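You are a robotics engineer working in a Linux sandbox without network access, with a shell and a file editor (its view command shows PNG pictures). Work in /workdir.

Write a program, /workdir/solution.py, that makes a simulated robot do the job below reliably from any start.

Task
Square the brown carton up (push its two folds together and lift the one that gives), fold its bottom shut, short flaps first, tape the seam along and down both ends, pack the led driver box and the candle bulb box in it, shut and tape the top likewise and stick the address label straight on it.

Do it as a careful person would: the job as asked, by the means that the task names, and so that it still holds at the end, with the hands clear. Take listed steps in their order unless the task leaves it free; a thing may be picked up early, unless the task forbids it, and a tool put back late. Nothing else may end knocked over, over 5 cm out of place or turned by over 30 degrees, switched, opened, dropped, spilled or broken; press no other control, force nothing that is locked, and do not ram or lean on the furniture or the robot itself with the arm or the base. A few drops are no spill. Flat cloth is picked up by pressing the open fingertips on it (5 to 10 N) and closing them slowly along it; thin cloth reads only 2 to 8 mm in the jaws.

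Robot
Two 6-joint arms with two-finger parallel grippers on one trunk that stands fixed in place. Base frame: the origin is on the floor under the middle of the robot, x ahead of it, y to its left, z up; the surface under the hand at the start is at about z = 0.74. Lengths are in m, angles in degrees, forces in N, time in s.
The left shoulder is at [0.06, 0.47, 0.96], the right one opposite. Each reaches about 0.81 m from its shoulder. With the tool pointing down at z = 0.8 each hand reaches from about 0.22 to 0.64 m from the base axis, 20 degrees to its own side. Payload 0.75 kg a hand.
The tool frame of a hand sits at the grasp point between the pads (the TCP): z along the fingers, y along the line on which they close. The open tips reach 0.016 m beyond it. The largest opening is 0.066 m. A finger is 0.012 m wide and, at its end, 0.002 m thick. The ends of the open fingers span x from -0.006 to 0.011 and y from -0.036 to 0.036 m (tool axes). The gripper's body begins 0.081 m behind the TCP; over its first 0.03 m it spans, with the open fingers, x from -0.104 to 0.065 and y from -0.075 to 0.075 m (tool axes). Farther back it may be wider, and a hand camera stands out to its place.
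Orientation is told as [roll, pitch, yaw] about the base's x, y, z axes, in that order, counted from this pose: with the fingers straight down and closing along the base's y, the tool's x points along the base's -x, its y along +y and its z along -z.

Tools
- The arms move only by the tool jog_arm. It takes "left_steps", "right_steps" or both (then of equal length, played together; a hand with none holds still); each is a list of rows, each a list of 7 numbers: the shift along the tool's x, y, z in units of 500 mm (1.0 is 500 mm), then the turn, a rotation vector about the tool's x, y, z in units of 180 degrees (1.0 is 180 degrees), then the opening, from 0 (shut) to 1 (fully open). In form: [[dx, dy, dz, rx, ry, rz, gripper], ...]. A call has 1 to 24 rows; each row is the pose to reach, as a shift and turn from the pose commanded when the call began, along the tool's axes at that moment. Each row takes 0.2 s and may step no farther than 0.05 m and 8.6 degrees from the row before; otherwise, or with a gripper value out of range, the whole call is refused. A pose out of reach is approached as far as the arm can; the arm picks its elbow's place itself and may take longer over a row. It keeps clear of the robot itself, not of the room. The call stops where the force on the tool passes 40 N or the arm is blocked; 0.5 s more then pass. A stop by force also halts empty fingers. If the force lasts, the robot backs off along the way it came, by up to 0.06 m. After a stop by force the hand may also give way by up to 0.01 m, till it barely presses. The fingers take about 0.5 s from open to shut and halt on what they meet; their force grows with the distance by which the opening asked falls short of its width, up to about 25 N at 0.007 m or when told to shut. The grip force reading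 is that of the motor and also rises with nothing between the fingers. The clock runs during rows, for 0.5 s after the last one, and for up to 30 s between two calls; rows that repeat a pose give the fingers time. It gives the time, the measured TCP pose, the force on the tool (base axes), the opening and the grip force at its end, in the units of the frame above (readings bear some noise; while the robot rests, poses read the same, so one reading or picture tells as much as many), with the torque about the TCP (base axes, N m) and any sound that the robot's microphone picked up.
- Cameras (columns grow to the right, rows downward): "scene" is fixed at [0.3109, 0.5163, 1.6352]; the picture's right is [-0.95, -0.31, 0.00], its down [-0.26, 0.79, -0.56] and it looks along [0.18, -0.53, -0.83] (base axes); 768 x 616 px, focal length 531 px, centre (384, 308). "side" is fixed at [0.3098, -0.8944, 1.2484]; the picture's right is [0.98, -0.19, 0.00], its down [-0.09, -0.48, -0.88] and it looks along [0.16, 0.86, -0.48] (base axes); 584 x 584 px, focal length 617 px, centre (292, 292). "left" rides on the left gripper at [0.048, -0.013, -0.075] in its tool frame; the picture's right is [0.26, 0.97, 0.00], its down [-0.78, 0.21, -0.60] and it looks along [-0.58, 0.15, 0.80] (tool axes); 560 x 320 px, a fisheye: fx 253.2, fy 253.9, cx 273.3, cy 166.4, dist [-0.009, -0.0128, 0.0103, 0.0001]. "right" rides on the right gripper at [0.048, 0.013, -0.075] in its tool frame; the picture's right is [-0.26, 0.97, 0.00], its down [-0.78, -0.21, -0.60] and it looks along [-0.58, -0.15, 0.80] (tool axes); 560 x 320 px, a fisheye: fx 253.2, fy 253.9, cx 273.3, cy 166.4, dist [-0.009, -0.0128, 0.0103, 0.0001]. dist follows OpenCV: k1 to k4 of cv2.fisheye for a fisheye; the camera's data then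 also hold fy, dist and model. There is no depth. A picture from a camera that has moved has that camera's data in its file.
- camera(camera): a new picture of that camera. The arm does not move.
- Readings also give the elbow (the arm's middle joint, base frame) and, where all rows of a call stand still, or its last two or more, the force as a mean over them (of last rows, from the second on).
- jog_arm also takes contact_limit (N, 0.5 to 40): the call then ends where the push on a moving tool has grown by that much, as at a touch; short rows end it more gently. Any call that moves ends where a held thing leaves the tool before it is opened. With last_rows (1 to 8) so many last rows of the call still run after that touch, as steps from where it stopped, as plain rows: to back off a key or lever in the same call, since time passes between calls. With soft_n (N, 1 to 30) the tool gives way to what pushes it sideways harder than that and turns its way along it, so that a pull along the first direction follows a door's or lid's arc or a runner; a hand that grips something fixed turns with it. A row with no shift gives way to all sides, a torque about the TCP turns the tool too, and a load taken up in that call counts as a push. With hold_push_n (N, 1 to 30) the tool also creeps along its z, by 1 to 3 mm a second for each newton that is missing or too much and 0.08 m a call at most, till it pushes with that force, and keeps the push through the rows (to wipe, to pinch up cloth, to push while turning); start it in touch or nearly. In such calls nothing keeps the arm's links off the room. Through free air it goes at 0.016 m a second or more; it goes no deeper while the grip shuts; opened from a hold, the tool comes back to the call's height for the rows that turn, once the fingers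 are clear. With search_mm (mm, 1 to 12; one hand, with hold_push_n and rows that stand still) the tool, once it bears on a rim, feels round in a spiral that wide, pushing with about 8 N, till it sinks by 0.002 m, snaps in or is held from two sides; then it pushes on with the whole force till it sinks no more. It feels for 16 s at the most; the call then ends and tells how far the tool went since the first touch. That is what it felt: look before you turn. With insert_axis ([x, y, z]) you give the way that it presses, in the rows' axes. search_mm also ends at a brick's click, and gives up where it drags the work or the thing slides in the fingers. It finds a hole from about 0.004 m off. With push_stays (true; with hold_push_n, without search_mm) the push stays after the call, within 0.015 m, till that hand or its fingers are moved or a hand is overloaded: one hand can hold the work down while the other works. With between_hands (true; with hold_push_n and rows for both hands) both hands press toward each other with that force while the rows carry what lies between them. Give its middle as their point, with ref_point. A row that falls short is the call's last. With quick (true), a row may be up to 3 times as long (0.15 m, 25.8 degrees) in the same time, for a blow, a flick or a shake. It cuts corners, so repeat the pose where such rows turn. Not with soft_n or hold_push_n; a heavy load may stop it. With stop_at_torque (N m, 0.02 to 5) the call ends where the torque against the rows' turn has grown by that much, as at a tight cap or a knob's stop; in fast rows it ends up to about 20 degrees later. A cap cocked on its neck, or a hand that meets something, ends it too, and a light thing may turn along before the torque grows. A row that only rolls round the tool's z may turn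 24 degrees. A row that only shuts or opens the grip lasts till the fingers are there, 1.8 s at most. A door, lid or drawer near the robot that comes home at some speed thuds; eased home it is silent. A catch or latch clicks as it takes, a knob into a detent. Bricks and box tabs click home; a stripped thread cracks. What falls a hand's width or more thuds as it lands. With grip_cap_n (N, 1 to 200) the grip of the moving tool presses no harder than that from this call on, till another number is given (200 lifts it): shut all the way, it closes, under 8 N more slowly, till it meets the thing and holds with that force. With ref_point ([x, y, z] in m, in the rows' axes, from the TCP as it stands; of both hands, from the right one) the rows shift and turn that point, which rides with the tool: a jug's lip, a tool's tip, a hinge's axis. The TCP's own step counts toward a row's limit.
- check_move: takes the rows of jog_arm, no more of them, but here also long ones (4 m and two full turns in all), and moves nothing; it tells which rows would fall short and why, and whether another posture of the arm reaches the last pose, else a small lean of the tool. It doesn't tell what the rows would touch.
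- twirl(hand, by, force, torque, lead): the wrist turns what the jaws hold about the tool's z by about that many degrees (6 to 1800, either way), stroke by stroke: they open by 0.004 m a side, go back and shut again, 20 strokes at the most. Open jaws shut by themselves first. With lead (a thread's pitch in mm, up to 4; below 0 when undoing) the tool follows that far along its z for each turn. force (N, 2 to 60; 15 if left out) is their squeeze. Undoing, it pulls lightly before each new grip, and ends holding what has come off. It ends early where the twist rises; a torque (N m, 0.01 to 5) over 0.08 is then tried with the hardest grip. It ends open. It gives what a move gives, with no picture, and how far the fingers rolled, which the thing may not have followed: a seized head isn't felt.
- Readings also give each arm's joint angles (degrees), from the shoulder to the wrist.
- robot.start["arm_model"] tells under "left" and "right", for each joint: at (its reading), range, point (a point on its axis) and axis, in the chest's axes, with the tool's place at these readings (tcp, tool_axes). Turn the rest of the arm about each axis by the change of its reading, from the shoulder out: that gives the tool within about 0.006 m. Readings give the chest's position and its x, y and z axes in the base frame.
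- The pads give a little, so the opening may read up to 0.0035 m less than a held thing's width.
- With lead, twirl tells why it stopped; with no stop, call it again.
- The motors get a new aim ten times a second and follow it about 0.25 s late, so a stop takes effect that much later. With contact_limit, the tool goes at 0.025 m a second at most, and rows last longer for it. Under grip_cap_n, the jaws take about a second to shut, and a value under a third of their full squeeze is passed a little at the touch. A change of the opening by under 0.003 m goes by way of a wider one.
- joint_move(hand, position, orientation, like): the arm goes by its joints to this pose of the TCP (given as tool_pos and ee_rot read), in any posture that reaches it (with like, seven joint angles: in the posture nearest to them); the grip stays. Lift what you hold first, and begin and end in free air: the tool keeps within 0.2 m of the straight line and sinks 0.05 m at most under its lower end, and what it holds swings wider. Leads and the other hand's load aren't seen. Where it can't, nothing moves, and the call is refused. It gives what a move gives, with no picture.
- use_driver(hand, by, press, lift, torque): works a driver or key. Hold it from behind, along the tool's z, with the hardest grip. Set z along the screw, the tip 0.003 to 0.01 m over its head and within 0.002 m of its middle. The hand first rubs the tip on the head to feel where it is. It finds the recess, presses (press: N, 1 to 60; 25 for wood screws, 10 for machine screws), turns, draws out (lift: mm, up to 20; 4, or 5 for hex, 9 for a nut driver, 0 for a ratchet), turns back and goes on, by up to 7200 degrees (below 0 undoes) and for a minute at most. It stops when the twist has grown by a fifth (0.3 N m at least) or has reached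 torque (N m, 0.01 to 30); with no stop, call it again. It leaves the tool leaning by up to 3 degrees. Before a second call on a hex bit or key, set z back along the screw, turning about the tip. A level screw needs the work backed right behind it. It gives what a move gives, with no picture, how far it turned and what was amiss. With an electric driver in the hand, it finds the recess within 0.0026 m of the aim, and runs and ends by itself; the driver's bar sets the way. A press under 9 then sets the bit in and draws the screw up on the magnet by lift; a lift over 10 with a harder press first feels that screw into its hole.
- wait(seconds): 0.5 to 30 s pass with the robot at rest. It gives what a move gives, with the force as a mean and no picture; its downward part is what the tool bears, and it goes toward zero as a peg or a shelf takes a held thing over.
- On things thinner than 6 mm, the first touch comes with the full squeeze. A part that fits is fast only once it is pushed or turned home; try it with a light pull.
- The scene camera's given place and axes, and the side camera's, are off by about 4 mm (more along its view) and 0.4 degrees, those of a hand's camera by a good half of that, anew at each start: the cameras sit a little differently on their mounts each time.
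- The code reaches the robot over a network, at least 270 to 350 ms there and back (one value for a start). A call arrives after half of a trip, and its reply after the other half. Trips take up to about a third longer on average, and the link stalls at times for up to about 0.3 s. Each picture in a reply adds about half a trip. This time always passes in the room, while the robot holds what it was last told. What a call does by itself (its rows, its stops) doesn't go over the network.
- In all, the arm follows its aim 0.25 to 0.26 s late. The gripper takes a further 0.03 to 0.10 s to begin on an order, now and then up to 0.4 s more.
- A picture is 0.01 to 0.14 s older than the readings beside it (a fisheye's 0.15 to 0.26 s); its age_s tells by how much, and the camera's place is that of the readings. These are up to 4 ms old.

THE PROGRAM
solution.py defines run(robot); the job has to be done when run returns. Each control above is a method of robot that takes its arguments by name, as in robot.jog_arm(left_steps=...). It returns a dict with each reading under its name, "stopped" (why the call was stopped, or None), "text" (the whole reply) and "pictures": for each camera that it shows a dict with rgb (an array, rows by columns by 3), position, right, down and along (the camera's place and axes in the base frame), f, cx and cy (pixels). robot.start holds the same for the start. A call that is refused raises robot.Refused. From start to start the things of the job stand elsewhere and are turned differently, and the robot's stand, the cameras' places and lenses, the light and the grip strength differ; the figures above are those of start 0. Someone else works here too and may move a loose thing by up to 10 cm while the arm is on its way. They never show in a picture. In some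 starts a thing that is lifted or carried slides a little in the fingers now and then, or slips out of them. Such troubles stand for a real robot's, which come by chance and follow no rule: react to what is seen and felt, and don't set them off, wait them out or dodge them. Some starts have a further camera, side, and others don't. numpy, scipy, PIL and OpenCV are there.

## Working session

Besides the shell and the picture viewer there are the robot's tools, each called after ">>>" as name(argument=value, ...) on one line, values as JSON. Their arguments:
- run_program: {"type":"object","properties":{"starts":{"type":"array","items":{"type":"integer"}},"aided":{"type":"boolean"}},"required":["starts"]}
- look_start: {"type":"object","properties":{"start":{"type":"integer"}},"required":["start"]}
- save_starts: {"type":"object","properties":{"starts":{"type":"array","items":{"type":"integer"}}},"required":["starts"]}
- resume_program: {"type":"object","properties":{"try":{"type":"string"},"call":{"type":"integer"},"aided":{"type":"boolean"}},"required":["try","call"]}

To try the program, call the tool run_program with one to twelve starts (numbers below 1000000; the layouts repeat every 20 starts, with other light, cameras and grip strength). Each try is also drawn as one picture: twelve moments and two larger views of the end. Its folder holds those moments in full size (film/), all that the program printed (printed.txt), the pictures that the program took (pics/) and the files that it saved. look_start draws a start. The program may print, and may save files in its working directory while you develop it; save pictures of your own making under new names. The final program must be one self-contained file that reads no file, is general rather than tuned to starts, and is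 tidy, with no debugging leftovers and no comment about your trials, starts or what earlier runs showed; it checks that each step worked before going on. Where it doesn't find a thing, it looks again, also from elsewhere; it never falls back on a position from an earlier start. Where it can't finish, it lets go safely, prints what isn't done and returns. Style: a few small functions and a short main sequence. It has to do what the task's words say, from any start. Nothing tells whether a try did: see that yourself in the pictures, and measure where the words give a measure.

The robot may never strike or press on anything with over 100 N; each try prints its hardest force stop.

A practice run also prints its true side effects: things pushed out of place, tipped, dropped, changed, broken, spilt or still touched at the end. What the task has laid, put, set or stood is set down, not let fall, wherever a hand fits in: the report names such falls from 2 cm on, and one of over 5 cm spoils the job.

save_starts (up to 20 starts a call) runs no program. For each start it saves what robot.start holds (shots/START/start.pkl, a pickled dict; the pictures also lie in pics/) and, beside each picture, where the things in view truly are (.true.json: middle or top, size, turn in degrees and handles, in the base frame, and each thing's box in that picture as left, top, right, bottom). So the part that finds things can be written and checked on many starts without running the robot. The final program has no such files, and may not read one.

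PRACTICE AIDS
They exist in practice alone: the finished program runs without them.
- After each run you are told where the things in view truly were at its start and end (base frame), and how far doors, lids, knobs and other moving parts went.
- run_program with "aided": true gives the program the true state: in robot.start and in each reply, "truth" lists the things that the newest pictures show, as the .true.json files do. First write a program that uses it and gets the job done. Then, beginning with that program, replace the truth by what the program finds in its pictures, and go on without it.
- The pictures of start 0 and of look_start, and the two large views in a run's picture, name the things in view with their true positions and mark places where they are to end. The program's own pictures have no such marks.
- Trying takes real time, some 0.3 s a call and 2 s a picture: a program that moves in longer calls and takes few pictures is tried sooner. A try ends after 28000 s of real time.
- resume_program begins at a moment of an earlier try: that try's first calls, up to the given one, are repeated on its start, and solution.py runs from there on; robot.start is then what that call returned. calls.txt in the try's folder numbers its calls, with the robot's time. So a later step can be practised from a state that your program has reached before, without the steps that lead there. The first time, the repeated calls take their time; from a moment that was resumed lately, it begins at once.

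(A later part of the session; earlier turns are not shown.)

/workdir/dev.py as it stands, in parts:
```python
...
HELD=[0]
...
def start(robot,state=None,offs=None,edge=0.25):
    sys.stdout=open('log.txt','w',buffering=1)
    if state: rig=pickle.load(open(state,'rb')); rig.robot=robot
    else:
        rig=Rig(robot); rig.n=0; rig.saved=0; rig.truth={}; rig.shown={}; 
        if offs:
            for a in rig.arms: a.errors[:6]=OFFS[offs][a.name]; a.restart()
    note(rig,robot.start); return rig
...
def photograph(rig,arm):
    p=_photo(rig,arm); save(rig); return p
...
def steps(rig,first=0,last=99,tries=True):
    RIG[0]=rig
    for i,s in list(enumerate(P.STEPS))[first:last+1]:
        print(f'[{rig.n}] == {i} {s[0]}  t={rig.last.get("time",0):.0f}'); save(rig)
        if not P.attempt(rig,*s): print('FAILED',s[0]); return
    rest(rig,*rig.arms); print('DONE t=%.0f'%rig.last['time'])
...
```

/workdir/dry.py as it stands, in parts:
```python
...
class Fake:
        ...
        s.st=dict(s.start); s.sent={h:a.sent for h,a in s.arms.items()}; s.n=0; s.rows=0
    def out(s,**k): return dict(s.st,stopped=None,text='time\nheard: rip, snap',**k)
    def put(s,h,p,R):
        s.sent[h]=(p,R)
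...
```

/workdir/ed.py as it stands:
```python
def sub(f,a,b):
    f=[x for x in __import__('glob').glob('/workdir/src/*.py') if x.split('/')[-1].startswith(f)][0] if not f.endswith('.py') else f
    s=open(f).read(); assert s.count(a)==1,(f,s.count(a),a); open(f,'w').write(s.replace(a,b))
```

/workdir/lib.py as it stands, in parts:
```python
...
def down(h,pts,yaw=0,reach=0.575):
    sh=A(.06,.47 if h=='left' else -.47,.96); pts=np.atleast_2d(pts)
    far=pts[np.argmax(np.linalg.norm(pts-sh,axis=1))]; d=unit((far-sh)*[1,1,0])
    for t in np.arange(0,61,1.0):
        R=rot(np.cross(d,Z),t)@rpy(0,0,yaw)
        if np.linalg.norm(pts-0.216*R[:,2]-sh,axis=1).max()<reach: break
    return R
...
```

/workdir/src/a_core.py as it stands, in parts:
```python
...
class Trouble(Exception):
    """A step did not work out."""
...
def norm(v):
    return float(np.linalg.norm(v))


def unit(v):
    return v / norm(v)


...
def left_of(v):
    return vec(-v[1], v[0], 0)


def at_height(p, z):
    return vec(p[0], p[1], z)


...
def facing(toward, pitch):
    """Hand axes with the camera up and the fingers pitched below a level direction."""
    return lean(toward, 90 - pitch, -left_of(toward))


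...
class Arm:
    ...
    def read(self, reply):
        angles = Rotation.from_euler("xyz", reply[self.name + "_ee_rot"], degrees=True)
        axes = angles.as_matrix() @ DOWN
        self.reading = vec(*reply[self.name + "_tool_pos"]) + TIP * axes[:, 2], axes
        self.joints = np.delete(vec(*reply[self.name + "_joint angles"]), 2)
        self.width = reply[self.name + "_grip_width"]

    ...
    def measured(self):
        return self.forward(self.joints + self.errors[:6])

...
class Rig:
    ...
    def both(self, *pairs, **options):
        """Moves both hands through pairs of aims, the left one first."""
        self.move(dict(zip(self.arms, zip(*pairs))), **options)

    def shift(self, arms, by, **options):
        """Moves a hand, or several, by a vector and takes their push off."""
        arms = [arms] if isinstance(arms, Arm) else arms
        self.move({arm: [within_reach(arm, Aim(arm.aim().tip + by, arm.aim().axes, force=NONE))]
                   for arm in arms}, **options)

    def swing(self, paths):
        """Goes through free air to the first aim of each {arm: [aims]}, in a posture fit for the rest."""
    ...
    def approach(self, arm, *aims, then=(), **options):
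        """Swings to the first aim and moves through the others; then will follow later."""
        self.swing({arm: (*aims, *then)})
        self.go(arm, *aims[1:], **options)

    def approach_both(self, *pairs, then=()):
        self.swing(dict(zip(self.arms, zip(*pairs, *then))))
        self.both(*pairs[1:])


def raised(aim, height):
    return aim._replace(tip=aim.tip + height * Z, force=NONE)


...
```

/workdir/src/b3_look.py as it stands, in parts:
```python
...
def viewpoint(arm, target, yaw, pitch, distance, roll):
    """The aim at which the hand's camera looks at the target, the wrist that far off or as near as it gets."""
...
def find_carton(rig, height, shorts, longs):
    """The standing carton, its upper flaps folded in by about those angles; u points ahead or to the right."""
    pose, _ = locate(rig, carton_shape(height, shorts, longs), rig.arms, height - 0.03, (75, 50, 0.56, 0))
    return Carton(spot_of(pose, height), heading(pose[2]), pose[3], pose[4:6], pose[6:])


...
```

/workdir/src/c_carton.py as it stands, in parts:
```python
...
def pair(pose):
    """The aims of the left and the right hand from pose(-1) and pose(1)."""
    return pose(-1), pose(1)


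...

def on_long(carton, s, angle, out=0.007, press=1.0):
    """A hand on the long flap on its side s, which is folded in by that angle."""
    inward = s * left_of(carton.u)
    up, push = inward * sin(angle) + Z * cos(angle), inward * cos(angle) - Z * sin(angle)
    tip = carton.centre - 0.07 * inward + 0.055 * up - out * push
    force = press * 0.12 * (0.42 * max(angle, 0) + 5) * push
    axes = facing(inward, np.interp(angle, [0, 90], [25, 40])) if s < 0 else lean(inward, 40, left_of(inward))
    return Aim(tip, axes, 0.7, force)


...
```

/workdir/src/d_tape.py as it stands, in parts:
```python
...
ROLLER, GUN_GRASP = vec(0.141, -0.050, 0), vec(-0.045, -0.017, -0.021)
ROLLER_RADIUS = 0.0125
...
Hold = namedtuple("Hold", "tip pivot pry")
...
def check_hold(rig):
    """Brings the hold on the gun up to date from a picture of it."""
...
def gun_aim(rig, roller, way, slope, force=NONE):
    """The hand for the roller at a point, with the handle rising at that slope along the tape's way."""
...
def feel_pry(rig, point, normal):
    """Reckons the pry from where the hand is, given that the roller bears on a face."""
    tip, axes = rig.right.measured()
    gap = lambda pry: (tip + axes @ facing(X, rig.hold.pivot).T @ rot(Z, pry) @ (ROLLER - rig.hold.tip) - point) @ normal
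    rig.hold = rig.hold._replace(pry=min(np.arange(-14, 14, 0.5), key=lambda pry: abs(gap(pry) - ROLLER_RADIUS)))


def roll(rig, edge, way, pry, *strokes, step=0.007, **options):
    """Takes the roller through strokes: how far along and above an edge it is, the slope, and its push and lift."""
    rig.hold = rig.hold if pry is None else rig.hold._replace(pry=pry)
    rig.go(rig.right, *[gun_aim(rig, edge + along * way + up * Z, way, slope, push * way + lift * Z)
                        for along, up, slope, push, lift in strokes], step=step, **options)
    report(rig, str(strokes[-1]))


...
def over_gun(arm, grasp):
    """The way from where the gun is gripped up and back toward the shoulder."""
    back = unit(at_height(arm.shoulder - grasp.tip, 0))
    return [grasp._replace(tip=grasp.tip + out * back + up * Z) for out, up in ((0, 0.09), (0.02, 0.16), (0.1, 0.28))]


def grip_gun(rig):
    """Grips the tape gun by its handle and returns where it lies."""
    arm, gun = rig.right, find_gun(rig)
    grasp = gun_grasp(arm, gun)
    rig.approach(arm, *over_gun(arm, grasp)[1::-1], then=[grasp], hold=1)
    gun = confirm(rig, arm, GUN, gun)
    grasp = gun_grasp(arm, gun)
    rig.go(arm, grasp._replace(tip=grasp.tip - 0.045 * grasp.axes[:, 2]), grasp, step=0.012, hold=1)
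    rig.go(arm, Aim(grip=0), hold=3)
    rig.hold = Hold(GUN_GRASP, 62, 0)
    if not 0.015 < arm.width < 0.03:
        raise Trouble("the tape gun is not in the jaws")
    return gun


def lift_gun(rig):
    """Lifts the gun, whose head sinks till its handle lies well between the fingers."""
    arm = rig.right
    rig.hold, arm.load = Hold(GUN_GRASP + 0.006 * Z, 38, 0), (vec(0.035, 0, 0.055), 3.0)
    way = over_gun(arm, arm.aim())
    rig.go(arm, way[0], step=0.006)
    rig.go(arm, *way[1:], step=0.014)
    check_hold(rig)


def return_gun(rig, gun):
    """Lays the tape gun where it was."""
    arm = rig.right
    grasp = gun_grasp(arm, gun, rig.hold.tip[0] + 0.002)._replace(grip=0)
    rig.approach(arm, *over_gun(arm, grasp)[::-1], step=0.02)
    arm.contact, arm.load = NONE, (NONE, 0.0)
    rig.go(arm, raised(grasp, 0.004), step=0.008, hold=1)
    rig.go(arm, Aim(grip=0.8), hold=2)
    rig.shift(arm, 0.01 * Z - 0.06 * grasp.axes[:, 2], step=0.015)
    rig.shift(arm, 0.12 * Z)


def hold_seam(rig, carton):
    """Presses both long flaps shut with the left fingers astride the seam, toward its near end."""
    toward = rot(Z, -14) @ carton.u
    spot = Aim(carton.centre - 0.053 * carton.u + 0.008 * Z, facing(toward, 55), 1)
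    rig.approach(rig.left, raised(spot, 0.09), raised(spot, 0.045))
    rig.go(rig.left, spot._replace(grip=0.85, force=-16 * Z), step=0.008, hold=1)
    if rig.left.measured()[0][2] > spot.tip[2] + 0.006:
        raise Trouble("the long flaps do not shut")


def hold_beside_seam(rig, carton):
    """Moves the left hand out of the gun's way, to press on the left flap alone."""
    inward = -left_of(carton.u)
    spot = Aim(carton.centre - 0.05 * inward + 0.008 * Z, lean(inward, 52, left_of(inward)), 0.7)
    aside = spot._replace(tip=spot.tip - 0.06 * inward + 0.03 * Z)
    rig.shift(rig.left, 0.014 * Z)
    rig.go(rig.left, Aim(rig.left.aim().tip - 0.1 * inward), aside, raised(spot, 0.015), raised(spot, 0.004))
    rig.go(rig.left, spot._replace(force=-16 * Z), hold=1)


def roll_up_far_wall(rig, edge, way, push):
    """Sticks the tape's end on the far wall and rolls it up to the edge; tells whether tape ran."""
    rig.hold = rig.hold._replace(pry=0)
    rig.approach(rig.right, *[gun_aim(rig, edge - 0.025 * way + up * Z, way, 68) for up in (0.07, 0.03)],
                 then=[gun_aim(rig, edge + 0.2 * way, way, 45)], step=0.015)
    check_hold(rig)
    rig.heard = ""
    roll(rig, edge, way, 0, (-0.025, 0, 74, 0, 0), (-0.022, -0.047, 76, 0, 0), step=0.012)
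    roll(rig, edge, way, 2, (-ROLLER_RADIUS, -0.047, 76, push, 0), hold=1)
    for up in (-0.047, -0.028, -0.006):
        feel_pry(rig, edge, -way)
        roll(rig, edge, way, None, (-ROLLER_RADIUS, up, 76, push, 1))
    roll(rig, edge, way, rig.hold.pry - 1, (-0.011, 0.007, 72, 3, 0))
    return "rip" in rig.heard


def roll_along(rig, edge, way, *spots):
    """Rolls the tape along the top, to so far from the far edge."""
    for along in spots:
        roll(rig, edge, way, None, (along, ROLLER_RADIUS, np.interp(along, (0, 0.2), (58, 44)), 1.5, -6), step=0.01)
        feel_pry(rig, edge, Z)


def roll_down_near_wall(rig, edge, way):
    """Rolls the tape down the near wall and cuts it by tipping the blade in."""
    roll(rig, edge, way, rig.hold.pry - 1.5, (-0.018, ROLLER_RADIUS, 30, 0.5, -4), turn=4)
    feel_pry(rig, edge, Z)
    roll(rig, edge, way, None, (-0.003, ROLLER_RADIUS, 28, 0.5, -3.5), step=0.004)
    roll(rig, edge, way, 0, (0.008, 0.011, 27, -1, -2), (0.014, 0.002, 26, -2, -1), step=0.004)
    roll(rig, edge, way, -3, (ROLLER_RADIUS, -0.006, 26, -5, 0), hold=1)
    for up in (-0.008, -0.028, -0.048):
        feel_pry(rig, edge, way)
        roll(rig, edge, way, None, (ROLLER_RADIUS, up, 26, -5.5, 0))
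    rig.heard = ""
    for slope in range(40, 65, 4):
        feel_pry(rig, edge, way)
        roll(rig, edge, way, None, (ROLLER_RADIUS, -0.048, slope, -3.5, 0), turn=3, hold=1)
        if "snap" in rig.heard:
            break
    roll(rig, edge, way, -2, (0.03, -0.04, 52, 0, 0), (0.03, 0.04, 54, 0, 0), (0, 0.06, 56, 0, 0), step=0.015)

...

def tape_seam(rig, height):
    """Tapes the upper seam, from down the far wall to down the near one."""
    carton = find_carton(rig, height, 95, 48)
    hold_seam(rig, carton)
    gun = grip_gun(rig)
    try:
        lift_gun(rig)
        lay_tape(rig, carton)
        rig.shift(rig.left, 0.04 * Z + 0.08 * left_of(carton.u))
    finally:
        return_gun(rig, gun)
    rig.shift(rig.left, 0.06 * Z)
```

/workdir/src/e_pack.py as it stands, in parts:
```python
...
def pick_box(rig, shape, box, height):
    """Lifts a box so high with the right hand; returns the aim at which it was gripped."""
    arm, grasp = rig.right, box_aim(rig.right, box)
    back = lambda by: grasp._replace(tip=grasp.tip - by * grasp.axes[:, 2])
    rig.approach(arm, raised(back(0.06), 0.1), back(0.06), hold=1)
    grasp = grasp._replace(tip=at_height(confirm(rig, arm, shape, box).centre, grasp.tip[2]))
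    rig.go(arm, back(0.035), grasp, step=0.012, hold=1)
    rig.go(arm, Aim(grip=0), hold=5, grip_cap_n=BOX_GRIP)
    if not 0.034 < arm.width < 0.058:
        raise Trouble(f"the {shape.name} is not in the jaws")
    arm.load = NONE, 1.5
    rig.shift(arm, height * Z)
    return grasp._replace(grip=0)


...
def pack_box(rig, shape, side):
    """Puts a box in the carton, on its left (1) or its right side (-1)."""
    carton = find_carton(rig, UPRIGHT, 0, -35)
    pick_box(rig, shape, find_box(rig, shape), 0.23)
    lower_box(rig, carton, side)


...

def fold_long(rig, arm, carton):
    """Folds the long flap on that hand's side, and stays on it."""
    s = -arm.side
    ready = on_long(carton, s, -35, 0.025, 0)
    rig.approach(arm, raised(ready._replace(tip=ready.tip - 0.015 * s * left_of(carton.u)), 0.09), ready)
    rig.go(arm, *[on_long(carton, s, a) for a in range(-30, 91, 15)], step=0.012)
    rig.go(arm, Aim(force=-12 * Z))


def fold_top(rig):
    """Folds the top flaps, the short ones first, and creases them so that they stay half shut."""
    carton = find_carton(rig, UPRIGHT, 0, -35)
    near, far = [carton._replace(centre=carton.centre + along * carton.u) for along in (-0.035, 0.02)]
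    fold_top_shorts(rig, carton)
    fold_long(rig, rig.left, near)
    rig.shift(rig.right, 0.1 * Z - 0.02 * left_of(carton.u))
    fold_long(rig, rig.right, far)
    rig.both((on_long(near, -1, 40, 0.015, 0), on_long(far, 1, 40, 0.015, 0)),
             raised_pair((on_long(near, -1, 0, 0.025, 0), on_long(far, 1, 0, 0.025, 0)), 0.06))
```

```bash
cd /workdir && python3 - <<'E'
from ed import sub
s=open('src/d_tape.py').read()
def rep(a,b,new):
    global s
    i=s.index(a); j=s.index(b) if b else len(s); s=s[:i]+new+s[j:]
rep('def lift_gun','def return_gun','''def lift_gun(rig):
    """Lifts the gun in a light grip, so that its head sinks till its handle lies well between the fingers.

    The outstretched arm cannot bear it, so a far gun is first drawn nearer with its head on the table.
    """
    arm, grasp = rig.right, rig.right.aim()
    out = at_height(grasp.tip - arm.shoulder, 0)
    near = grasp._replace(tip=grasp.tip - max(norm(out) - 0.575, 0) * unit(out))
    rig.hold, arm.load = Hold(GUN_GRASP + 0.006 * Z, 38, 0), (vec(0.035, 0, 0.055), 3.0)
    rig.go(arm, raised(grasp, 0.018), raised(near, 0.035), *over_gun(arm, near), step=0.014, hold=2)
    rig.go(arm, Aim(grip=0), hold=2, grip_cap_n=200)
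    check_hold(rig)


''')
s=s.replace("    rig.go(arm, Aim(grip=0), hold=3)\n    rig.hold = Hold(GUN_GRASP, 62, 0)","    rig.go(arm, Aim(grip=0), hold=5, grip_cap_n=15)\n    rig.hold = Hold(GUN_GRASP, 62, 0)")
rep('def hold_seam','def hold_beside_seam','''def hold_seam(rig, carton):
    """Shuts both long flaps, and keeps them shut with the left fingers astride the seam, toward its near end."""
    u, left = carton.u, left_of(carton.u)
    shut = on_long(carton._replace(centre=carton.centre + 0.04 * u - 0.025 * left), 1, 90, press=1.4)
    spot = Aim(carton.centre - 0.053 * u + 0.008 * Z, facing(rot(Z, -14) @ u, 55), 1)
    over = spot._replace(tip=spot.tip + 0.007 * left)
    rig.approach_both((raised(over, 0.09), raised(shut, 0.09)), (raised(over, 0.06), raised(shut, 0.045)))
    rig.go(rig.right, shut, step=0.008, hold=1)
    rig.go(rig.left, raised(over, 0.03), spot._replace(grip=0.85, force=-16 * Z), step=0.008, hold=1)
    rig.shift(rig.right, 0.1 * Z - 0.03 * left)
    if rig.left.measured()[0][2] > spot.tip[2] + 0.006:
        raise Trouble("the long flaps do not shut")


''')
rep('def roll_up_far_wall','def tape_seam','''def roll_up_far_wall(rig, edge, way, push):
    """Sticks the tape's end on the far wall and rolls it up to the edge; tells whether tape ran."""
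    rig.hold = rig.hold._replace(pry=0)
    rig.approach(rig.right, *[gun_aim(rig, edge - 0.025 * way + up * Z, way, 68) for up in (0.07, 0.03)],
                 then=[gun_aim(rig, edge + 0.2 * way, way, 45)], step=0.015)
    check_hold(rig)
    roll(rig, edge, way, 0, (-0.025, 0, 74, 0, 0), (-0.022, -0.041, 76, 0, 0), step=0.012)
    roll(rig, edge, way, 2, (-ROLLER_RADIUS, -0.041, 76, push, 0), hold=1)
    rig.heard = ""
    for up in (-0.042, -0.026, -0.006):
        feel_pry(rig, edge, -way)
        roll(rig, edge, way, None, (-ROLLER_RADIUS, up, 76, push, 1))
    roll(rig, edge, way, rig.hold.pry - 1, (-0.011, 0.007, 72, 3, 0))
    return "rip" in rig.heard


def roll_along(rig, edge, way, *spots):
    """Rolls the tape along the top, to so far from the far edge."""
    rig.heard = ""
    for along in spots:
        roll(rig, edge, way, None, (along, ROLLER_RADIUS, np.interp(along, (0, 0.2), (58, 44)), 1.5, -6), step=0.01)
        feel_pry(rig, edge, Z)
    if "snap" in rig.heard or "rip" not in rig.heard:
        raise Trouble("the tape has torn off on the top")


def roll_down_near_wall(rig, edge, way):
    """Takes the roller round the near edge, and rolls the tape down the wall."""
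    give = max(rig.hold.pry, 2)
    roll(rig, edge, way, 0.5 * give, (-0.014, 0.014, 42, 0.5, -2))
    roll(rig, edge, way, 0, (-0.008, 0.022, 38, 0, 0), (0.02, 0.016, 32, 0, 0))
    roll(rig, edge, way, -0.35 * give, (0.025, 0, 27, 0, 0), (0.022, -0.012, 26, 0, 0))
    roll(rig, edge, way, -0.7 * give, (ROLLER_RADIUS, -0.012, 26, -5, 0), hold=1)
    rig.heard = ""
    for up in (-0.01, -0.027, -0.044):
        feel_pry(rig, edge, way)
        roll(rig, edge, way, None, (ROLLER_RADIUS, up, 26, -5.5, 0))
    if "snap" in rig.heard or "rip" not in rig.heard:
        raise Trouble("the tape does not run down the near wall")


def cut_tape(rig, edge, way):
    """Tips the blade against the near wall till the tape snaps, and takes the gun away."""
    for slope in range(40, 65, 4):
        feel_pry(rig, edge, way)
        roll(rig, edge, way, None, (ROLLER_RADIUS, -0.042, slope, -3.5, 0), turn=3, hold=1)
        if "snap" in rig.heard:
            break
    roll(rig, edge, way, None, (0.03, -0.035, 52, 0, 0), (0.03, 0.04, 54, 0, 0), step=0.015)


def lay_tape(rig, carton):
    """Runs the gun up the far wall, along the seam and down the near wall."""
    way = -carton.u
    far, near = [carton.centre + s * 0.1037 * way + 0.0037 * Z for s in (-1, 1)]
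    rig.ref = far, way
    if not any(roll_up_far_wall(rig, far, way, push) for push in (5, 6.5, 8)):
        raise Trouble("the tape does not stick on the far wall")
    roll(rig, far, way, 1.5, (-0.003, 0.016, 66, 1.5, -1), (0.006, 0.014, 60, 1.5, -2))
    roll_along(rig, far, way, 0.014, 0.05)
    hold_beside_seam(rig, carton)
    check_hold(rig)
    roll_along(rig, far, way, 0.1, 0.15, 0.183)
    rig.ref = near, way
    roll_down_near_wall(rig, near, way)
    cut_tape(rig, near, way)


''')
rep('def tape_seam',None,'''def clear_gun(rig, carton):
    """Takes the gun up and off to the right of the carton, and the left hand off the carton."""
    arm = rig.right
    tip, axes = arm.aim()[:2]
    roller = tip + axes @ arm.contact
    if norm(at_height(roller - carton.centre, 0)) < 0.2:
        rig.shift(arm, max(carton.centre[2] + 0.1 - roller[2], 0) * Z, step=0.015)
        rig.shift(arm, -0.08 * left_of(carton.u))
    rig.shift(rig.left, 0.02 * Z, step=0.008)
    rig.shift(rig.left, 0.04 * Z + 0.08 * left_of(carton.u))


def tape_seam(rig, height):
    """Tapes the upper seam, from down the far wall to down the near one."""
    carton = find_carton(rig, height, 95, 48)
    hold_seam(rig, carton)
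    gun = grip_gun(rig)
    try:
        lift_gun(rig)
        lay_tape(rig, carton)
    finally:
        clear_gun(rig, carton)
        return_gun(rig, gun)
    rig.shift(rig.left, 0.06 * Z)
    inspect_tape(rig, height)


def inspect_tape(rig, height):
    carton = find_carton(rig, height, 90, 90)
    ends = {arm: carton.centre - arm.side * 0.104 * carton.u - 0.025 * Z for arm in rig.arms}
    rig.swing({rig.left: [viewpoint(rig.left, ends[rig.left], 35, 42, 0.44, 0)],
               rig.right: [viewpoint(rig.right, ends[rig.right], 115, 38, 0.42, 0)]})
    pictures = [photograph(rig, arm) for arm in rig.arms]
''')
s=s.replace("    rig.hold = rig.hold._replace(pry=min(np.arange(-14, 14, 0.5), key=lambda pry: abs(gap(pry) - ROLLER_RADIUS)))",
"    options = np.clip(rig.hold.pry + np.arange(-3, 3.1, 0.5), -8, 10)\n    rig.hold = rig.hold._replace(pry=min(options, key=lambda pry: abs(gap(pry) - ROLLER_RADIUS)))")
open('src/d_tape.py','w').write(s)

sub('c','''def on_long(carton, s, angle, out=0.007, press=1.0):
    """A hand on the long flap on its side s, which is folded in by that angle."""''','''def on_long(carton, s, angle, out=0.007, press=1.0, radius=0.055):
    """A hand on the long flap on its side s, which is folded in by that angle."""''')
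sub('c','''    tip = carton.centre - 0.07 * inward + 0.055 * up - out * push
    force = press * 0.12 * (0.42 * max(angle, 0) + 5) * push''','''    tip = carton.centre - 0.07 * inward + radius * up - out * push
    force = press * 0.0066 * (0.42 * max(angle, 0) + 5) / radius * push''')
s=open('src/e_pack.py').read()
rep('def fold_long','def fold_top(','''def gather_longs(rig, carton):
    """Bends the spread long flaps back up, both at once, so that the carton stays where it is."""
    ready = pair(lambda s: on_long(carton, s, -35, 0.025, 0))
    over = [raised(aim, 0.08)._replace(grip=0.7) for aim in pair(lambda s: on_long(carton, s, -35, 0.04, 0))]
    bend = [pair(lambda s: on_long(carton, s, a, radius=0.06)) for a in (-30, -15, 0, 15)]
    rig.approach_both(over, ready, then=bend)
    rig.both(*bend, step=0.012, hold=1)
    rig.both(pair(lambda s: on_long(carton, s, -15, 0.025, 0)), over)


def fold_long(rig, arm, carton):
    """Folds the long flap on that hand's side and stays on it; sliding toward the hinge keeps the carton down."""
    s = -arm.side
    ready = on_long(carton, s, -20, 0.03, 0, 0.062)
    rig.approach(arm, raised(ready, 0.08), ready)
    rig.go(arm, *[on_long(carton, s, a, radius=np.interp(a, (-15, 60), (0.063, 0.044))) for a in range(-15, 91, 15)],
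           step=0.012)
    rig.go(arm, Aim(force=-12 * Z))


''')
s=s.replace('''    carton = find_carton(rig, UPRIGHT, 0, -35)
    near, far =''','''    gather_longs(rig, find_carton(rig, UPRIGHT, 0, -35))
    carton = find_carton(rig, UPRIGHT, 0, -12)
    near, far =''')
s=s.replace("rig.go(arm, back(0.035), grasp, step=0.012, hold=1)","rig.go(arm, back(0.035), grasp, step=0.012, hold=1, contact_limit=25)")
open('src/e_pack.py','w').write(s)
E
cat > exp.py <<'E'
def main(robot):
    rig=start(robot); HELD[0]=('hold',)
    steps(rig)
E
for l in 7 0 15; do echo L$l; PIV=39 G='roll|tape|seam|gun [lc]|clear|fold|gather|platform|near|leaflet' python3 dry.py $l | cut -c1-150 | head -12; done
```

```text
L7
tape the bottom: the tape has torn off on the top
FAILED tape the bottom ok 2945 rows
L0
tape the bottom: the tape has torn off on the top
FAILED tape the bottom ok 2801 rows
L15
DRY: ['tape_seam', 'grip_gun'] right q4 18 margin 5 stretch 0.459 [-3, 30, 93, 6, 30, 170] [-3, 41, 94, 9, 18, 166]
DRY: ['tape_seam', 'lift_gun'] right q4 18 margin 3 stretch 0.459 [-3, 41, 94, 9, 18, 166] [-3, -1, 99, 4, 54, 172]
DRY: ['tape_seam', 'lift_gun'] right q4 54 margin 3 stretch 0.438 [-3, -1, 99, 4, 54, 172] [-3, -1, 99, 4, 54, 172]
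DRY: ['tape_seam', 'return_gun'] right q4 18 margin 5 stretch 0.461 [-3, 30, 92, 6, 30, 170] [-3, 40, 94, 9, 18, 166]
tape the bottom: the tape has torn off on the top
DRY: ['tape_seam', 'grip_gun'] right q4 18 margin 5 stretch 0.459 [-3, 30, 93, 6, 30, 170] [-3, 41, 94, 9, 18, 166]
DRY: ['tape_seam', 'lift_gun'] right q4 18 margin 3 stretch 0.459 [-3, 41, 94, 9, 18, 166] [-3, -1, 99, 4, 54, 172]
DRY: ['tape_seam', 'lift_gun'] right q4 54 margin 3 stretch 0.438 [-3, -1, 99, 4, 54, 172] [-3, -1, 99, 4, 54, 172]
DRY: ['tape_seam', 'return_gun'] right q4 18 margin 5 stretch 0.461 [-3, 30, 92, 6, 30, 170] [-3, 40, 94, 9, 18, 166]
tape the bottom: the tape has torn off on the top
DRY: ['tape_seam', 'grip_gun'] right q4 18 margin 5 stretch 0.459 [-3, 30, 93, 6, 30, 170] [-3, 41, 94, 9, 18, 166]
DRY: ['tape_seam', 'lift_gun'] right q4 18 margin 3 stretch 0.459 [-3, 41, 94, 9, 18, 166] [-3, -1, 99, 4, 54, 172]
```

```bash
cd /workdir && python3 - <<'E'
from ed import sub
sub('/workdir/dry.py',"text='time\\nheard: rip, snap'","text='time\\nheard: rip'+', snap'*('cut_tape' in [f.name for f in traceback.extract_stack()])")
E
for l in 7 0 15; do echo L$l; PIV=39 G='roll|inspect|hold_seam|gun [lc]|clear|fold|gather|platform|near|leaflet' python3 dry.py $l | cut -c1-150 | head -12; done
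```

```text
L7
DRY: platform right [184 -153 828] turn_over
DRY: ['gather_longs', 'approach_both'] right q4 7 margin 47 stretch 0.319 [54, -7, 128, 17, 20, -23] [54, 5, 131, 51, 7, -57]
DRY: ['fold_top', 'gather_longs'] right q4 7 margin 47 stretch 0.370 [54, 5, 131, 51, 7, -57] [56, 10, 116, 19, 15, -24]
DRY: platform left [165 76 844] hold_seam
DRY: platform right [183 84 850] lay_label ok 5411 rows
L0
DRY: ['gather_longs', 'approach_both'] right q4 8 margin 48 stretch 0.324 [49, -6, 126, 19, 21, -26] [49, 6, 130, 51, 8, -58]
DRY: ['fold_top', 'gather_longs'] right q4 8 margin 48 stretch 0.375 [49, 6, 130, 51, 8, -58] [51, 11, 115, 20, 16, -26] ok 5237 rows
L15
DRY: platform right [184 -153 828] turn_over
DRY: ['gather_longs', 'approach_both'] right q4 7 margin 47 stretch 0.319 [54, -7, 128, 17, 20, -23] [54, 5, 131, 51, 7, -57]
DRY: ['fold_top', 'gather_longs'] right q4 7 margin 47 stretch 0.370 [54, 5, 131, 51, 7, -57] [56, 10, 116, 19, 15, -24]
DRY: platform left [153 109 847] hold_seam
DRY: gun carton [235 -8 937] return_gun
DRY: platform right [183 28 847] lay_label ok 5373 rows
```

```bash
cd /workdir && ls && wc -l src/* && cat exp.py && cat solution.py && cat src/g_main.py
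```

```text
CAL.pkl
LAY.pkl
TR.pkl
__pycache__
an1.py
an10.py
an11.py
an12.py
an13.py
an14.py
an15.py
an16.py
an2.py
an20.py
an21.py
an2g.py
an3.py
an30.py
an31.py
an4.py
an5.py
an6.py
an7.py
an8.py
an9.py
cal1.py
cal2.py
crop.py
crop3d.py
data.py
dev.py
dry.py
ed.py
exp.py
js.py
last.sh
lg.sh
lib.py
mont.py
old_b_stub.py
old_d_tape.py
pics
pv.py
rec.py
rec2.py
ro.py
runs
sh.py
shots
solution.py
src
start0
t.py
t1.py
t2.py
t3.py
t4.py
t5.py
t6.py
t7.py
t8.py
t9.py
tab.py
tl.sh
tp.py
v
vis.py
  368 src/a_core.py
  191 src/b1_vision.py
   75 src/b2_things.py
  134 src/b3_look.py
  246 src/c_carton.py
  247 src/d_tape.py
  192 src/e_pack.py
   58 src/f_label.py
   58 src/g_main.py
 1569 total
def main(robot):
    rig=start(robot); HELD[0]=('hold',)
    steps(rig)
import sys; sys.path.insert(0,'/workdir')
from dev import *
def run(robot):
    try:
        exec(open('/workdir/exp.py').read(),globals()); main(robot)
    except Exception: print(traceback.format_exc()[-900:])


# ---------------------------------------------------------------- the job

def withdraw(rig):
    """Lets go and draws both hands back."""
    for arm in rig.arms:
        arm.contact, arm.load = NONE, (NONE, 0.0)
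        with suppress(Trouble):
            rig.go(arm, Aim(grip=max(arm.grip, 0.8), force=NONE), hold=2, grip_cap_n=200)
            rig.shift(arm, -0.04 * arm.aim().axes[:, 2] + 0.01 * Z, step=0.015)
        with suppress(Trouble):
            rig.shift(arm, max(1.06 - arm.aim().tip[2], 0) * Z)


def attempt(rig, name, step, *arguments):
    """Does a step, anew if it goes wrong; tells whether it was done."""
    for _ in range(3):
        try:
            step(rig, *arguments)
            return True
        except Trouble as trouble:
            print(f"{name}: {trouble}")
            withdraw(rig)
    return False


STEPS = [
    ("look over the table", survey),
    ("make room at the led driver box", park_box, BOXES[0]),
    ("make room at the candle bulb box", park_box, BOXES[1]),
    ("bring the carton between the hands", place_flat),
    ("look at it closely", calibrate),
    ("square it up", square_up),
    ("stand it bottom up", stand_up),
    ("fold the short bottom flaps", fold_bottom_shorts),
    ("fold the long bottom flaps", fold_bottom_longs),
    ("tape the bottom", tape_seam, INVERTED),
    ("turn the carton over", turn_over),
    ("spread the top flaps", spread_longs),
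    ("pack the led driver box", pack_box, BOXES[0], -1),
    ("pack the candle bulb box", pack_box, BOXES[1], 1),
    ("fold the top flaps", fold_top),
    ("turn the carton for taping", turn_for_taping),
    ("tape the top", tape_seam, UPRIGHT),
    ("turn the carton toward the label", turn_for_label),
    ("stick the label on", stick_label),
]


def run(robot):
    rig = Rig(robot)
    for i, step in enumerate(STEPS):
        if not attempt(rig, *step):
            print("Not done:", ", ".join(name for name, *_ in STEPS[i:]))
            break
    with suppress(Trouble):
        rest(rig, *rig.arms)
```

```bash
cd /workdir && cat src/a_core.py
```

```text
"""Squares up a flat carton, tapes its bottom, packs two boxes, tapes its top and labels it.

Lengths are in m, angles in degrees, forces in N. A hand's place is the point between its
fingertips; its axes are the columns of a matrix, z along the fingers and y across the jaws.
"""
from collections import namedtuple
from contextlib import suppress
from functools import partial
from itertools import product

import cv2
import numpy as np
from scipy.linalg import block_diag
from scipy.ndimage import gaussian_filter, gaussian_filter1d, map_coordinates, maximum_filter
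from scipy.spatial.transform import Rotation

X, Y, Z = np.eye(3)
NONE = np.zeros(3)
TABLE = 0.74


class Trouble(Exception):
    """A step did not work out."""


# ---------------------------------------------------------------- geometry

def vec(*values):
    return np.array(values, float)


def norm(v):
    return float(np.linalg.norm(v))


def unit(v):
    return v / norm(v)


def sin(deg):
    return np.sin(np.radians(deg))


def cos(deg):
    return np.cos(np.radians(deg))


def wrap(deg, period=360):
    return (deg + period / 2) % period - period / 2


def heading(deg):
    return vec(cos(deg), sin(deg), 0)


def yaw_of(v):
    return np.degrees(np.arctan2(v[1], v[0]))


def left_of(v):
    return vec(-v[1], v[0], 0)


def at_height(p, z):
    return vec(p[0], p[1], z)


def rot(axis, deg=1.0):
    """Rotation about a unit axis, or by a rotation vector in degrees."""
    return cv2.Rodrigues(np.radians(axis * deg))[0]


def turn_between(a, b):
    """Rotation vector, in degrees, that takes axes a to axes b."""
    return Rotation.from_matrix(b @ a.T).as_rotvec(degrees=True)


def frame(z, y):
    z = unit(z)
    y = unit(y - z * (y @ z))
    return np.c_[np.cross(y, z), y, z]


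def lean(toward, deg, y):
    """Hand axes with the fingers pointing down, tipped by deg toward a level direction."""
    return frame(toward * sin(deg) - Z * cos(deg), y)


def facing(toward, pitch):
    """Hand axes with the camera up and the fingers pitched below a level direction."""
    return lean(toward, 90 - pitch, -left_of(toward))


# ---------------------------------------------------------------- arms

UPPER_ARM, FOREARM, HAND, TIP = vec(0.05955, 0, 0.3), 0.3, 0.2157, 0.016
FLANGE = np.array([[0, 0, 1], [0, 1, 0], [-1, 0, 0]], float)
DOWN = np.diag([-1.0, 1, -1])
LOW, HIGH = vec(-175, -104, 2, -175, -105, -175), vec(175, 70, 178, 175, 126, 175)
STIFFNESS = vec(80, 200, 200, 44, 54, 13.6)
REACH = 0.575

# Where a hand is to go; a field left out stays as it was. force is what the hand is to exert.
Aim = namedtuple("Aim", "tip axes grip force", defaults=(None,) * 4)


class Arm:
    """One arm: its kinematics, its calibration and what it was last told."""

    def __init__(self, name, reply):
        self.name = name
        self.side = 1 if name == "left" else -1
        self.shoulder = vec(0.06, 0.47 * self.side, 0.96)
        self.errors = np.zeros(12)    # of the six joint readings and of the camera's mount
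        self.contact = NONE           # where it pushes, in hand axes from the tip
        self.load = NONE, 0.0         # where a carried weight acts, and how much it is
        self.grip = 1.0
        self.read(reply)
        self.restart()

    def read(self, reply):
        angles = Rotation.from_euler("xyz", reply[self.name + "_ee_rot"], degrees=True)
        axes = angles.as_matrix() @ DOWN
        self.reading = vec(*reply[self.name + "_tool_pos"]) + TIP * axes[:, 2], axes
        self.joints = np.delete(vec(*reply[self.name + "_joint angles"]), 2)
        self.width = reply[self.name + "_grip_width"]

    def restart(self):
        """Takes the pose that the arm has now as the one that it was told."""
        self.sent, self.planned = self.reading, self.joints + self.errors[:6]
        self.trend, self.force, self.adrift = np.zeros(6), NONE, True

    def measured(self):
        return self.forward(self.joints + self.errors[:6])

    def aim(self):
        return Aim(*self.forward(self.planned), self.grip, self.force)

    def forward(self, q):
        axes = rot(Z, -self.side * q[0]) @ rot(Y, q[1])
        elbow = self.shoulder + axes @ UPPER_ARM
        axes = axes @ rot(Y, q[2] - 90)
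        wrist = elbow + FOREARM * axes[:, 0]
        axes = axes @ rot(X, -self.side * q[3]) @ rot(Y, q[4]) @ rot(X, -self.side * q[5])
        return wrist + HAND * axes[:, 0], axes @ FLANGE

    def error_stiffness(self):
        """How unlikely each error is: the hand may be read some degrees off, but its tip only by millimetres."""
        q = vec(0, 45, 100, 0, 45, 0)
        shifts = np.array([self.forward(q + e[:6])[0] - self.forward(q)[0] for e in np.eye(12)]) / 0.002
        return shifts @ shifts.T + np.diag(vec(1, 0.4, 0.5, 2.5, 1.5, 3, 2, 2, 3, 0.25, 0.25, 0.25) ** -2)

    def stretch(self, tip, axes):
        return norm(tip - HAND * axes[:, 2] - self.shoulder)

    def postures(self, tip, axes):
        """The joint angles for a pose, with the wrist bent either way."""
        wrist = tip - HAND * axes[:, 2] - self.shoulder
        a, d, out = norm(UPPER_ARM), norm(wrist), norm(wrist[:2])
        if d > a + FOREARM - 0.004:
            raise Trouble(f"the {self.name} hand cannot reach there")
        upper = np.arctan2(wrist[2], out) + np.arccos((a * a + d * d - FOREARM ** 2) / (2 * a * d))
        fore = np.degrees(np.arctan2(wrist[2] - a * np.sin(upper), out - a * np.cos(upper)))
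        q1 = np.degrees(np.arctan2(UPPER_ARM[2], UPPER_ARM[0]) - upper)
        rest = (rot(Z, yaw_of(wrist)) @ rot(Y, -fore)).T @ axes @ FLANGE.T
        q3, q4, q5 = Rotation.from_matrix(rest).as_euler("XYX", degrees=True)
        q = vec(yaw_of(wrist), q1, 90 - fore - q1, q3, q4, q5) * [-self.side, 1, 1, -self.side, 1, -self.side]
        return q, wrap(q * [1, 1, 1, 1, -1, 1] + [0, 0, 0, 180, 0, 180])

    def inverse(self, tip, axes, near):
        options = [near + wrap(q - near) for q in self.postures(tip, axes)]
        return min(options, key=lambda q: np.abs(q - near).sum())

    def posture_for(self, aims):
        """Joint angles for the first aim from which the arm can go on through all the others."""
        def cost(first):
            track = [first]
            for aim in complete(self.aim(), aims):
                track.append(self.inverse(aim.tip, aim.axes, track[-1]))
            margin = min((np.array(track) - LOW).min(), (HIGH - np.array(track)).min())
            return 100 * max(12 - margin, 0) + 0.3 * np.abs(first - self.planned).sum() + 100 * (first[4] < -10)
        return min(self.postures(*aims[0][:2]), key=cost)

    def joint_track(self, goal, grip, n):
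        """Steps by the joints to a goal, on which the hand does not dip."""
        track, heights = [], (self.aim().tip[2], self.forward(goal)[0][2])
        shares = np.arange(1, n + 1) / n
        bent = np.abs(np.interp(shares, (0, 1), (self.planned[4], goal[4]))) > 16
        rolls = np.cumsum(bent + 1e-3) / np.sum(bent + 1e-3)    # a straight wrist must not roll
        for t, roll in zip(shares, rolls):
            q = self.planned + vec(t, t, t, roll, t, roll) * (goal - self.planned)
            tip, axes = self.forward(q)
            dip = np.interp(t, (0, 1), heights) - tip[2]
            if dip > 0 and self.stretch(tip + dip * Z, axes) < 0.6:
                q[:3] = self.postures(tip + dip * Z, axes)[0][:3]
            track.append((q, self.grip if grip is None else grip, NONE))
        return track

    def deflection(self, q, point, force):
        """How far the soft joints give way when a point of the hand exerts a force."""
        def work(q):
            tip, axes = self.forward(q)
            return force @ (tip + axes @ point)
        if not force.any():
            return np.zeros(6)
        torque = [(work(q + 0.01 * e) - work(q)) / np.radians(0.01) for e in np.eye(6)]
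        return np.degrees(torque / STIFFNESS)

    def motor_pose(self, q, force):
        """The pose to ask for so that the arm gets to q despite sag, friction and the force."""
        self.trend = np.clip(self.trend + (q - self.planned) / 0.15, -1, 1)
        self.planned, self.force = q, force
        upper, fore = norm(UPPER_ARM) * cos(78.8 - q[1]), FOREARM * cos(q[1] + q[2] - 90)
        sag = vec(0, 0.25 + 3.4 * upper + 0.9 * fore, 0.48, 0, -0.06, 0)
        friction = vec(0.17, 0.25 + 1.4 * upper + fore, 0.58, 0.25, 0.3, 0.24)
        give = self.deflection(q, self.contact, force) + self.deflection(q, self.load[0], self.load[1] * Z)
        return self.forward(q - self.errors[:6] - sag + friction * self.trend + give)


def complete(start, aims):
    """The aims with the fields that they leave out filled in."""
    filled = [start]
    for aim in aims:
        filled.append(Aim(*[old if new is None else new for old, new in zip(filled[-1], aim)]))
    return filled[1:]


def blend(a, b, t):
    """The pose a share t of the way from pose a to pose b."""
    return a[0] + t * (b[0] - a[0]), rot(turn_between(a[1], b[1]), t) @ a[1]


def rows_needed(a, b, step, turn):
    return max(norm(b[0] - a[0]) / step, norm(turn_between(a[1], b[1])) / turn)


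class Rig:
    """The robot, and what has been learnt about it and its table."""

    def __init__(self, robot):
        self.robot = robot
        self.left, self.right = Arm("left", robot.start), Arm("right", robot.start)
        self.arms = self.left, self.right
        self.edge = None              # x of the table's front edge
        self.places = {}              # where each thing was last seen
        self.hold = None              # how the tape gun sits in the jaws
        self.heard = ""

    def call(self, name, **arguments):
        try:
            reply = getattr(self.robot, name)(**arguments)
        except self.robot.Refused as refusal:
            raise Trouble(f"{name} was refused: {refusal}")
        for arm in self.arms:
            if arm.name + "_ee_rot" in reply:
                arm.read(reply)
        self.heard += "".join(line for line in reply["text"].split("\n") if line.startswith("heard"))
        return reply

    def send(self, rows, **options):
        """Sends rows, each {arm: (tip, axes, grip)}, as shifts and turns from the last pose."""
        steps = {}
        for arm in rows[0]:
            start, base = arm.sent
            steps[arm.name + "_steps"] = [
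                [*(base.T @ (tip - start - TIP * (axes - base)[:, 2]) / 0.5).tolist(),
                 *(base.T @ turn_between(base, axes) / 180).tolist(), float(grip)]
                for tip, axes, grip in (row[arm] for row in rows)]
        reply = self.call("jog_arm", **steps, **options)
        trouble = reply["stopped"]
        for arm, (tip, axes, grip) in rows[-1].items():
            short = f"{arm.name} hand out of reach" in reply["text"]
            arm.sent, arm.grip, arm.adrift = (tip, axes), grip, arm.adrift or short
            if short and norm(arm.reading[0] - tip) > 0.04:
                trouble = f"the {arm.name} hand fell short"
        if trouble:
            for arm in rows[0]:
                arm.restart()
            raise Trouble(trouble)

    def play(self, tracks, **options):
        """Plays {arm: [(joint angles, grip, force), ...]}, the arms in step."""
        rows, last = [], {arm: arm.sent for arm in tracks}
        for points in zip(*tracks.values()):
            poses = {arm: arm.motor_pose(q, force) for arm, (q, _, force) in zip(tracks, points)}
            n = 1 + int(max(rows_needed(last[arm], poses[arm], 0.046, 8.3) for arm in tracks))
            rows += [{arm: (*blend(last[arm], poses[arm], (i + 1) / n), point[1])
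                      for arm, point in zip(tracks, points)} for i in range(n)]
            last = poses
        for i in range(0, len(rows), 24):
            self.send(rows[i:i + 24], **options)

    def move(self, paths, step=0.03, turn=6, hold=0, **options):
        """Moves the hands of {arm: [aims]} on straight lines, in step."""
        tracks = {arm: [(arm.planned, arm.grip, arm.force)] for arm in paths}
        paths = {arm: [arm.aim()] + complete(arm.aim(), aims) for arm, aims in paths.items()}
        for legs in zip(*[zip(aims, aims[1:]) for aims in paths.values()]):
            n = 1 + int(max(max(rows_needed(a, b, step, turn), norm(b.force - a.force) / 2.5) for a, b in legs))
            for (arm, (a, b)), t in product(zip(paths, legs), np.arange(1, n + 1) / n):
                q = arm.inverse(*blend(a, b, t), tracks[arm][-1][0])
                if (q < LOW - 1).any() or (q > HIGH + 1).any():
                    raise Trouble(f"the {arm.name} arm cannot take that pose")
                tracks[arm].append((q, b.grip, a.force + t * (b.force - a.force)))
        self.play({arm: track[1:] + track[-1:] * hold for arm, track in tracks.items()}, **options)

    def go(self, arm, *aims, **options):
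        self.move({arm: aims}, **options)

    def both(self, *pairs, **options):
        """Moves both hands through pairs of aims, the left one first."""
        self.move(dict(zip(self.arms, zip(*pairs))), **options)

    def shift(self, arms, by, **options):
        """Moves a hand, or several, by a vector and takes their push off."""
        arms = [arms] if isinstance(arms, Arm) else arms
        self.move({arm: [within_reach(arm, Aim(arm.aim().tip + by, arm.aim().axes, force=NONE))]
                   for arm in arms}, **options)

    def swing(self, paths):
        """Goes through free air to the first aim of each {arm: [aims]}, in a posture fit for the rest."""
        goals = {arm: arm.posture_for(aims) for arm, aims in paths.items()}
        n = 1 + int(max(np.max(np.abs(q - arm.planned) / [4, 4, 4, 7, 6, 8]) for arm, q in goals.items()))
        self.play({arm: arm.joint_track(goals[arm], aims[0].grip, n) for arm, aims in paths.items()})
        for arm in goals:
            if arm.adrift or np.abs(arm.joints + arm.errors[:6] - arm.planned).max() > 3:
                self.anchor(arm)

    def anchor(self, arm):
        """Brings an arm that has strayed to its planned posture, if the robot finds a way."""
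        tip, axes = arm.motor_pose(arm.planned, NONE)
        angles = Rotation.from_matrix(axes @ DOWN).as_euler("xyz", degrees=True)
        with suppress(Trouble):
            self.call("joint_move", hand=arm.name, position=(tip - TIP * axes[:, 2]).tolist(),
                      orientation=angles.tolist(), like=np.insert(arm.planned, 2, 0).tolist())
            arm.sent, arm.adrift = (tip, axes), False

    def approach(self, arm, *aims, then=(), **options):
        """Swings to the first aim and moves through the others; then will follow later."""
        self.swing({arm: (*aims, *then)})
        self.go(arm, *aims[1:], **options)

    def approach_both(self, *pairs, then=()):
        self.swing(dict(zip(self.arms, zip(*pairs, *then))))
        self.both(*pairs[1:])


def raised(aim, height):
    return aim._replace(tip=aim.tip + height * Z, force=NONE)


def raised_pair(pair, height):
    return [raised(aim, height) for aim in pair]


def within_reach(arm, aim):
    """The aim, with the fingers tipped outward as far as the arm needs to reach it."""
    away = unit(at_height(aim.tip - arm.shoulder, 0))
    for deg in range(0, 60, 2):
        axes = rot(-left_of(away), deg) @ aim.axes
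        if arm.stretch(aim.tip, axes) < REACH:
            break
    return aim._replace(axes=axes)


def reach_down(arm, points, y):
    """Hand axes that point as nearly down as the arm can at all the points."""
    far = max(points, key=lambda p: norm(p - arm.shoulder))
    return within_reach(arm, Aim(far, frame(-Z, y))).axes
```

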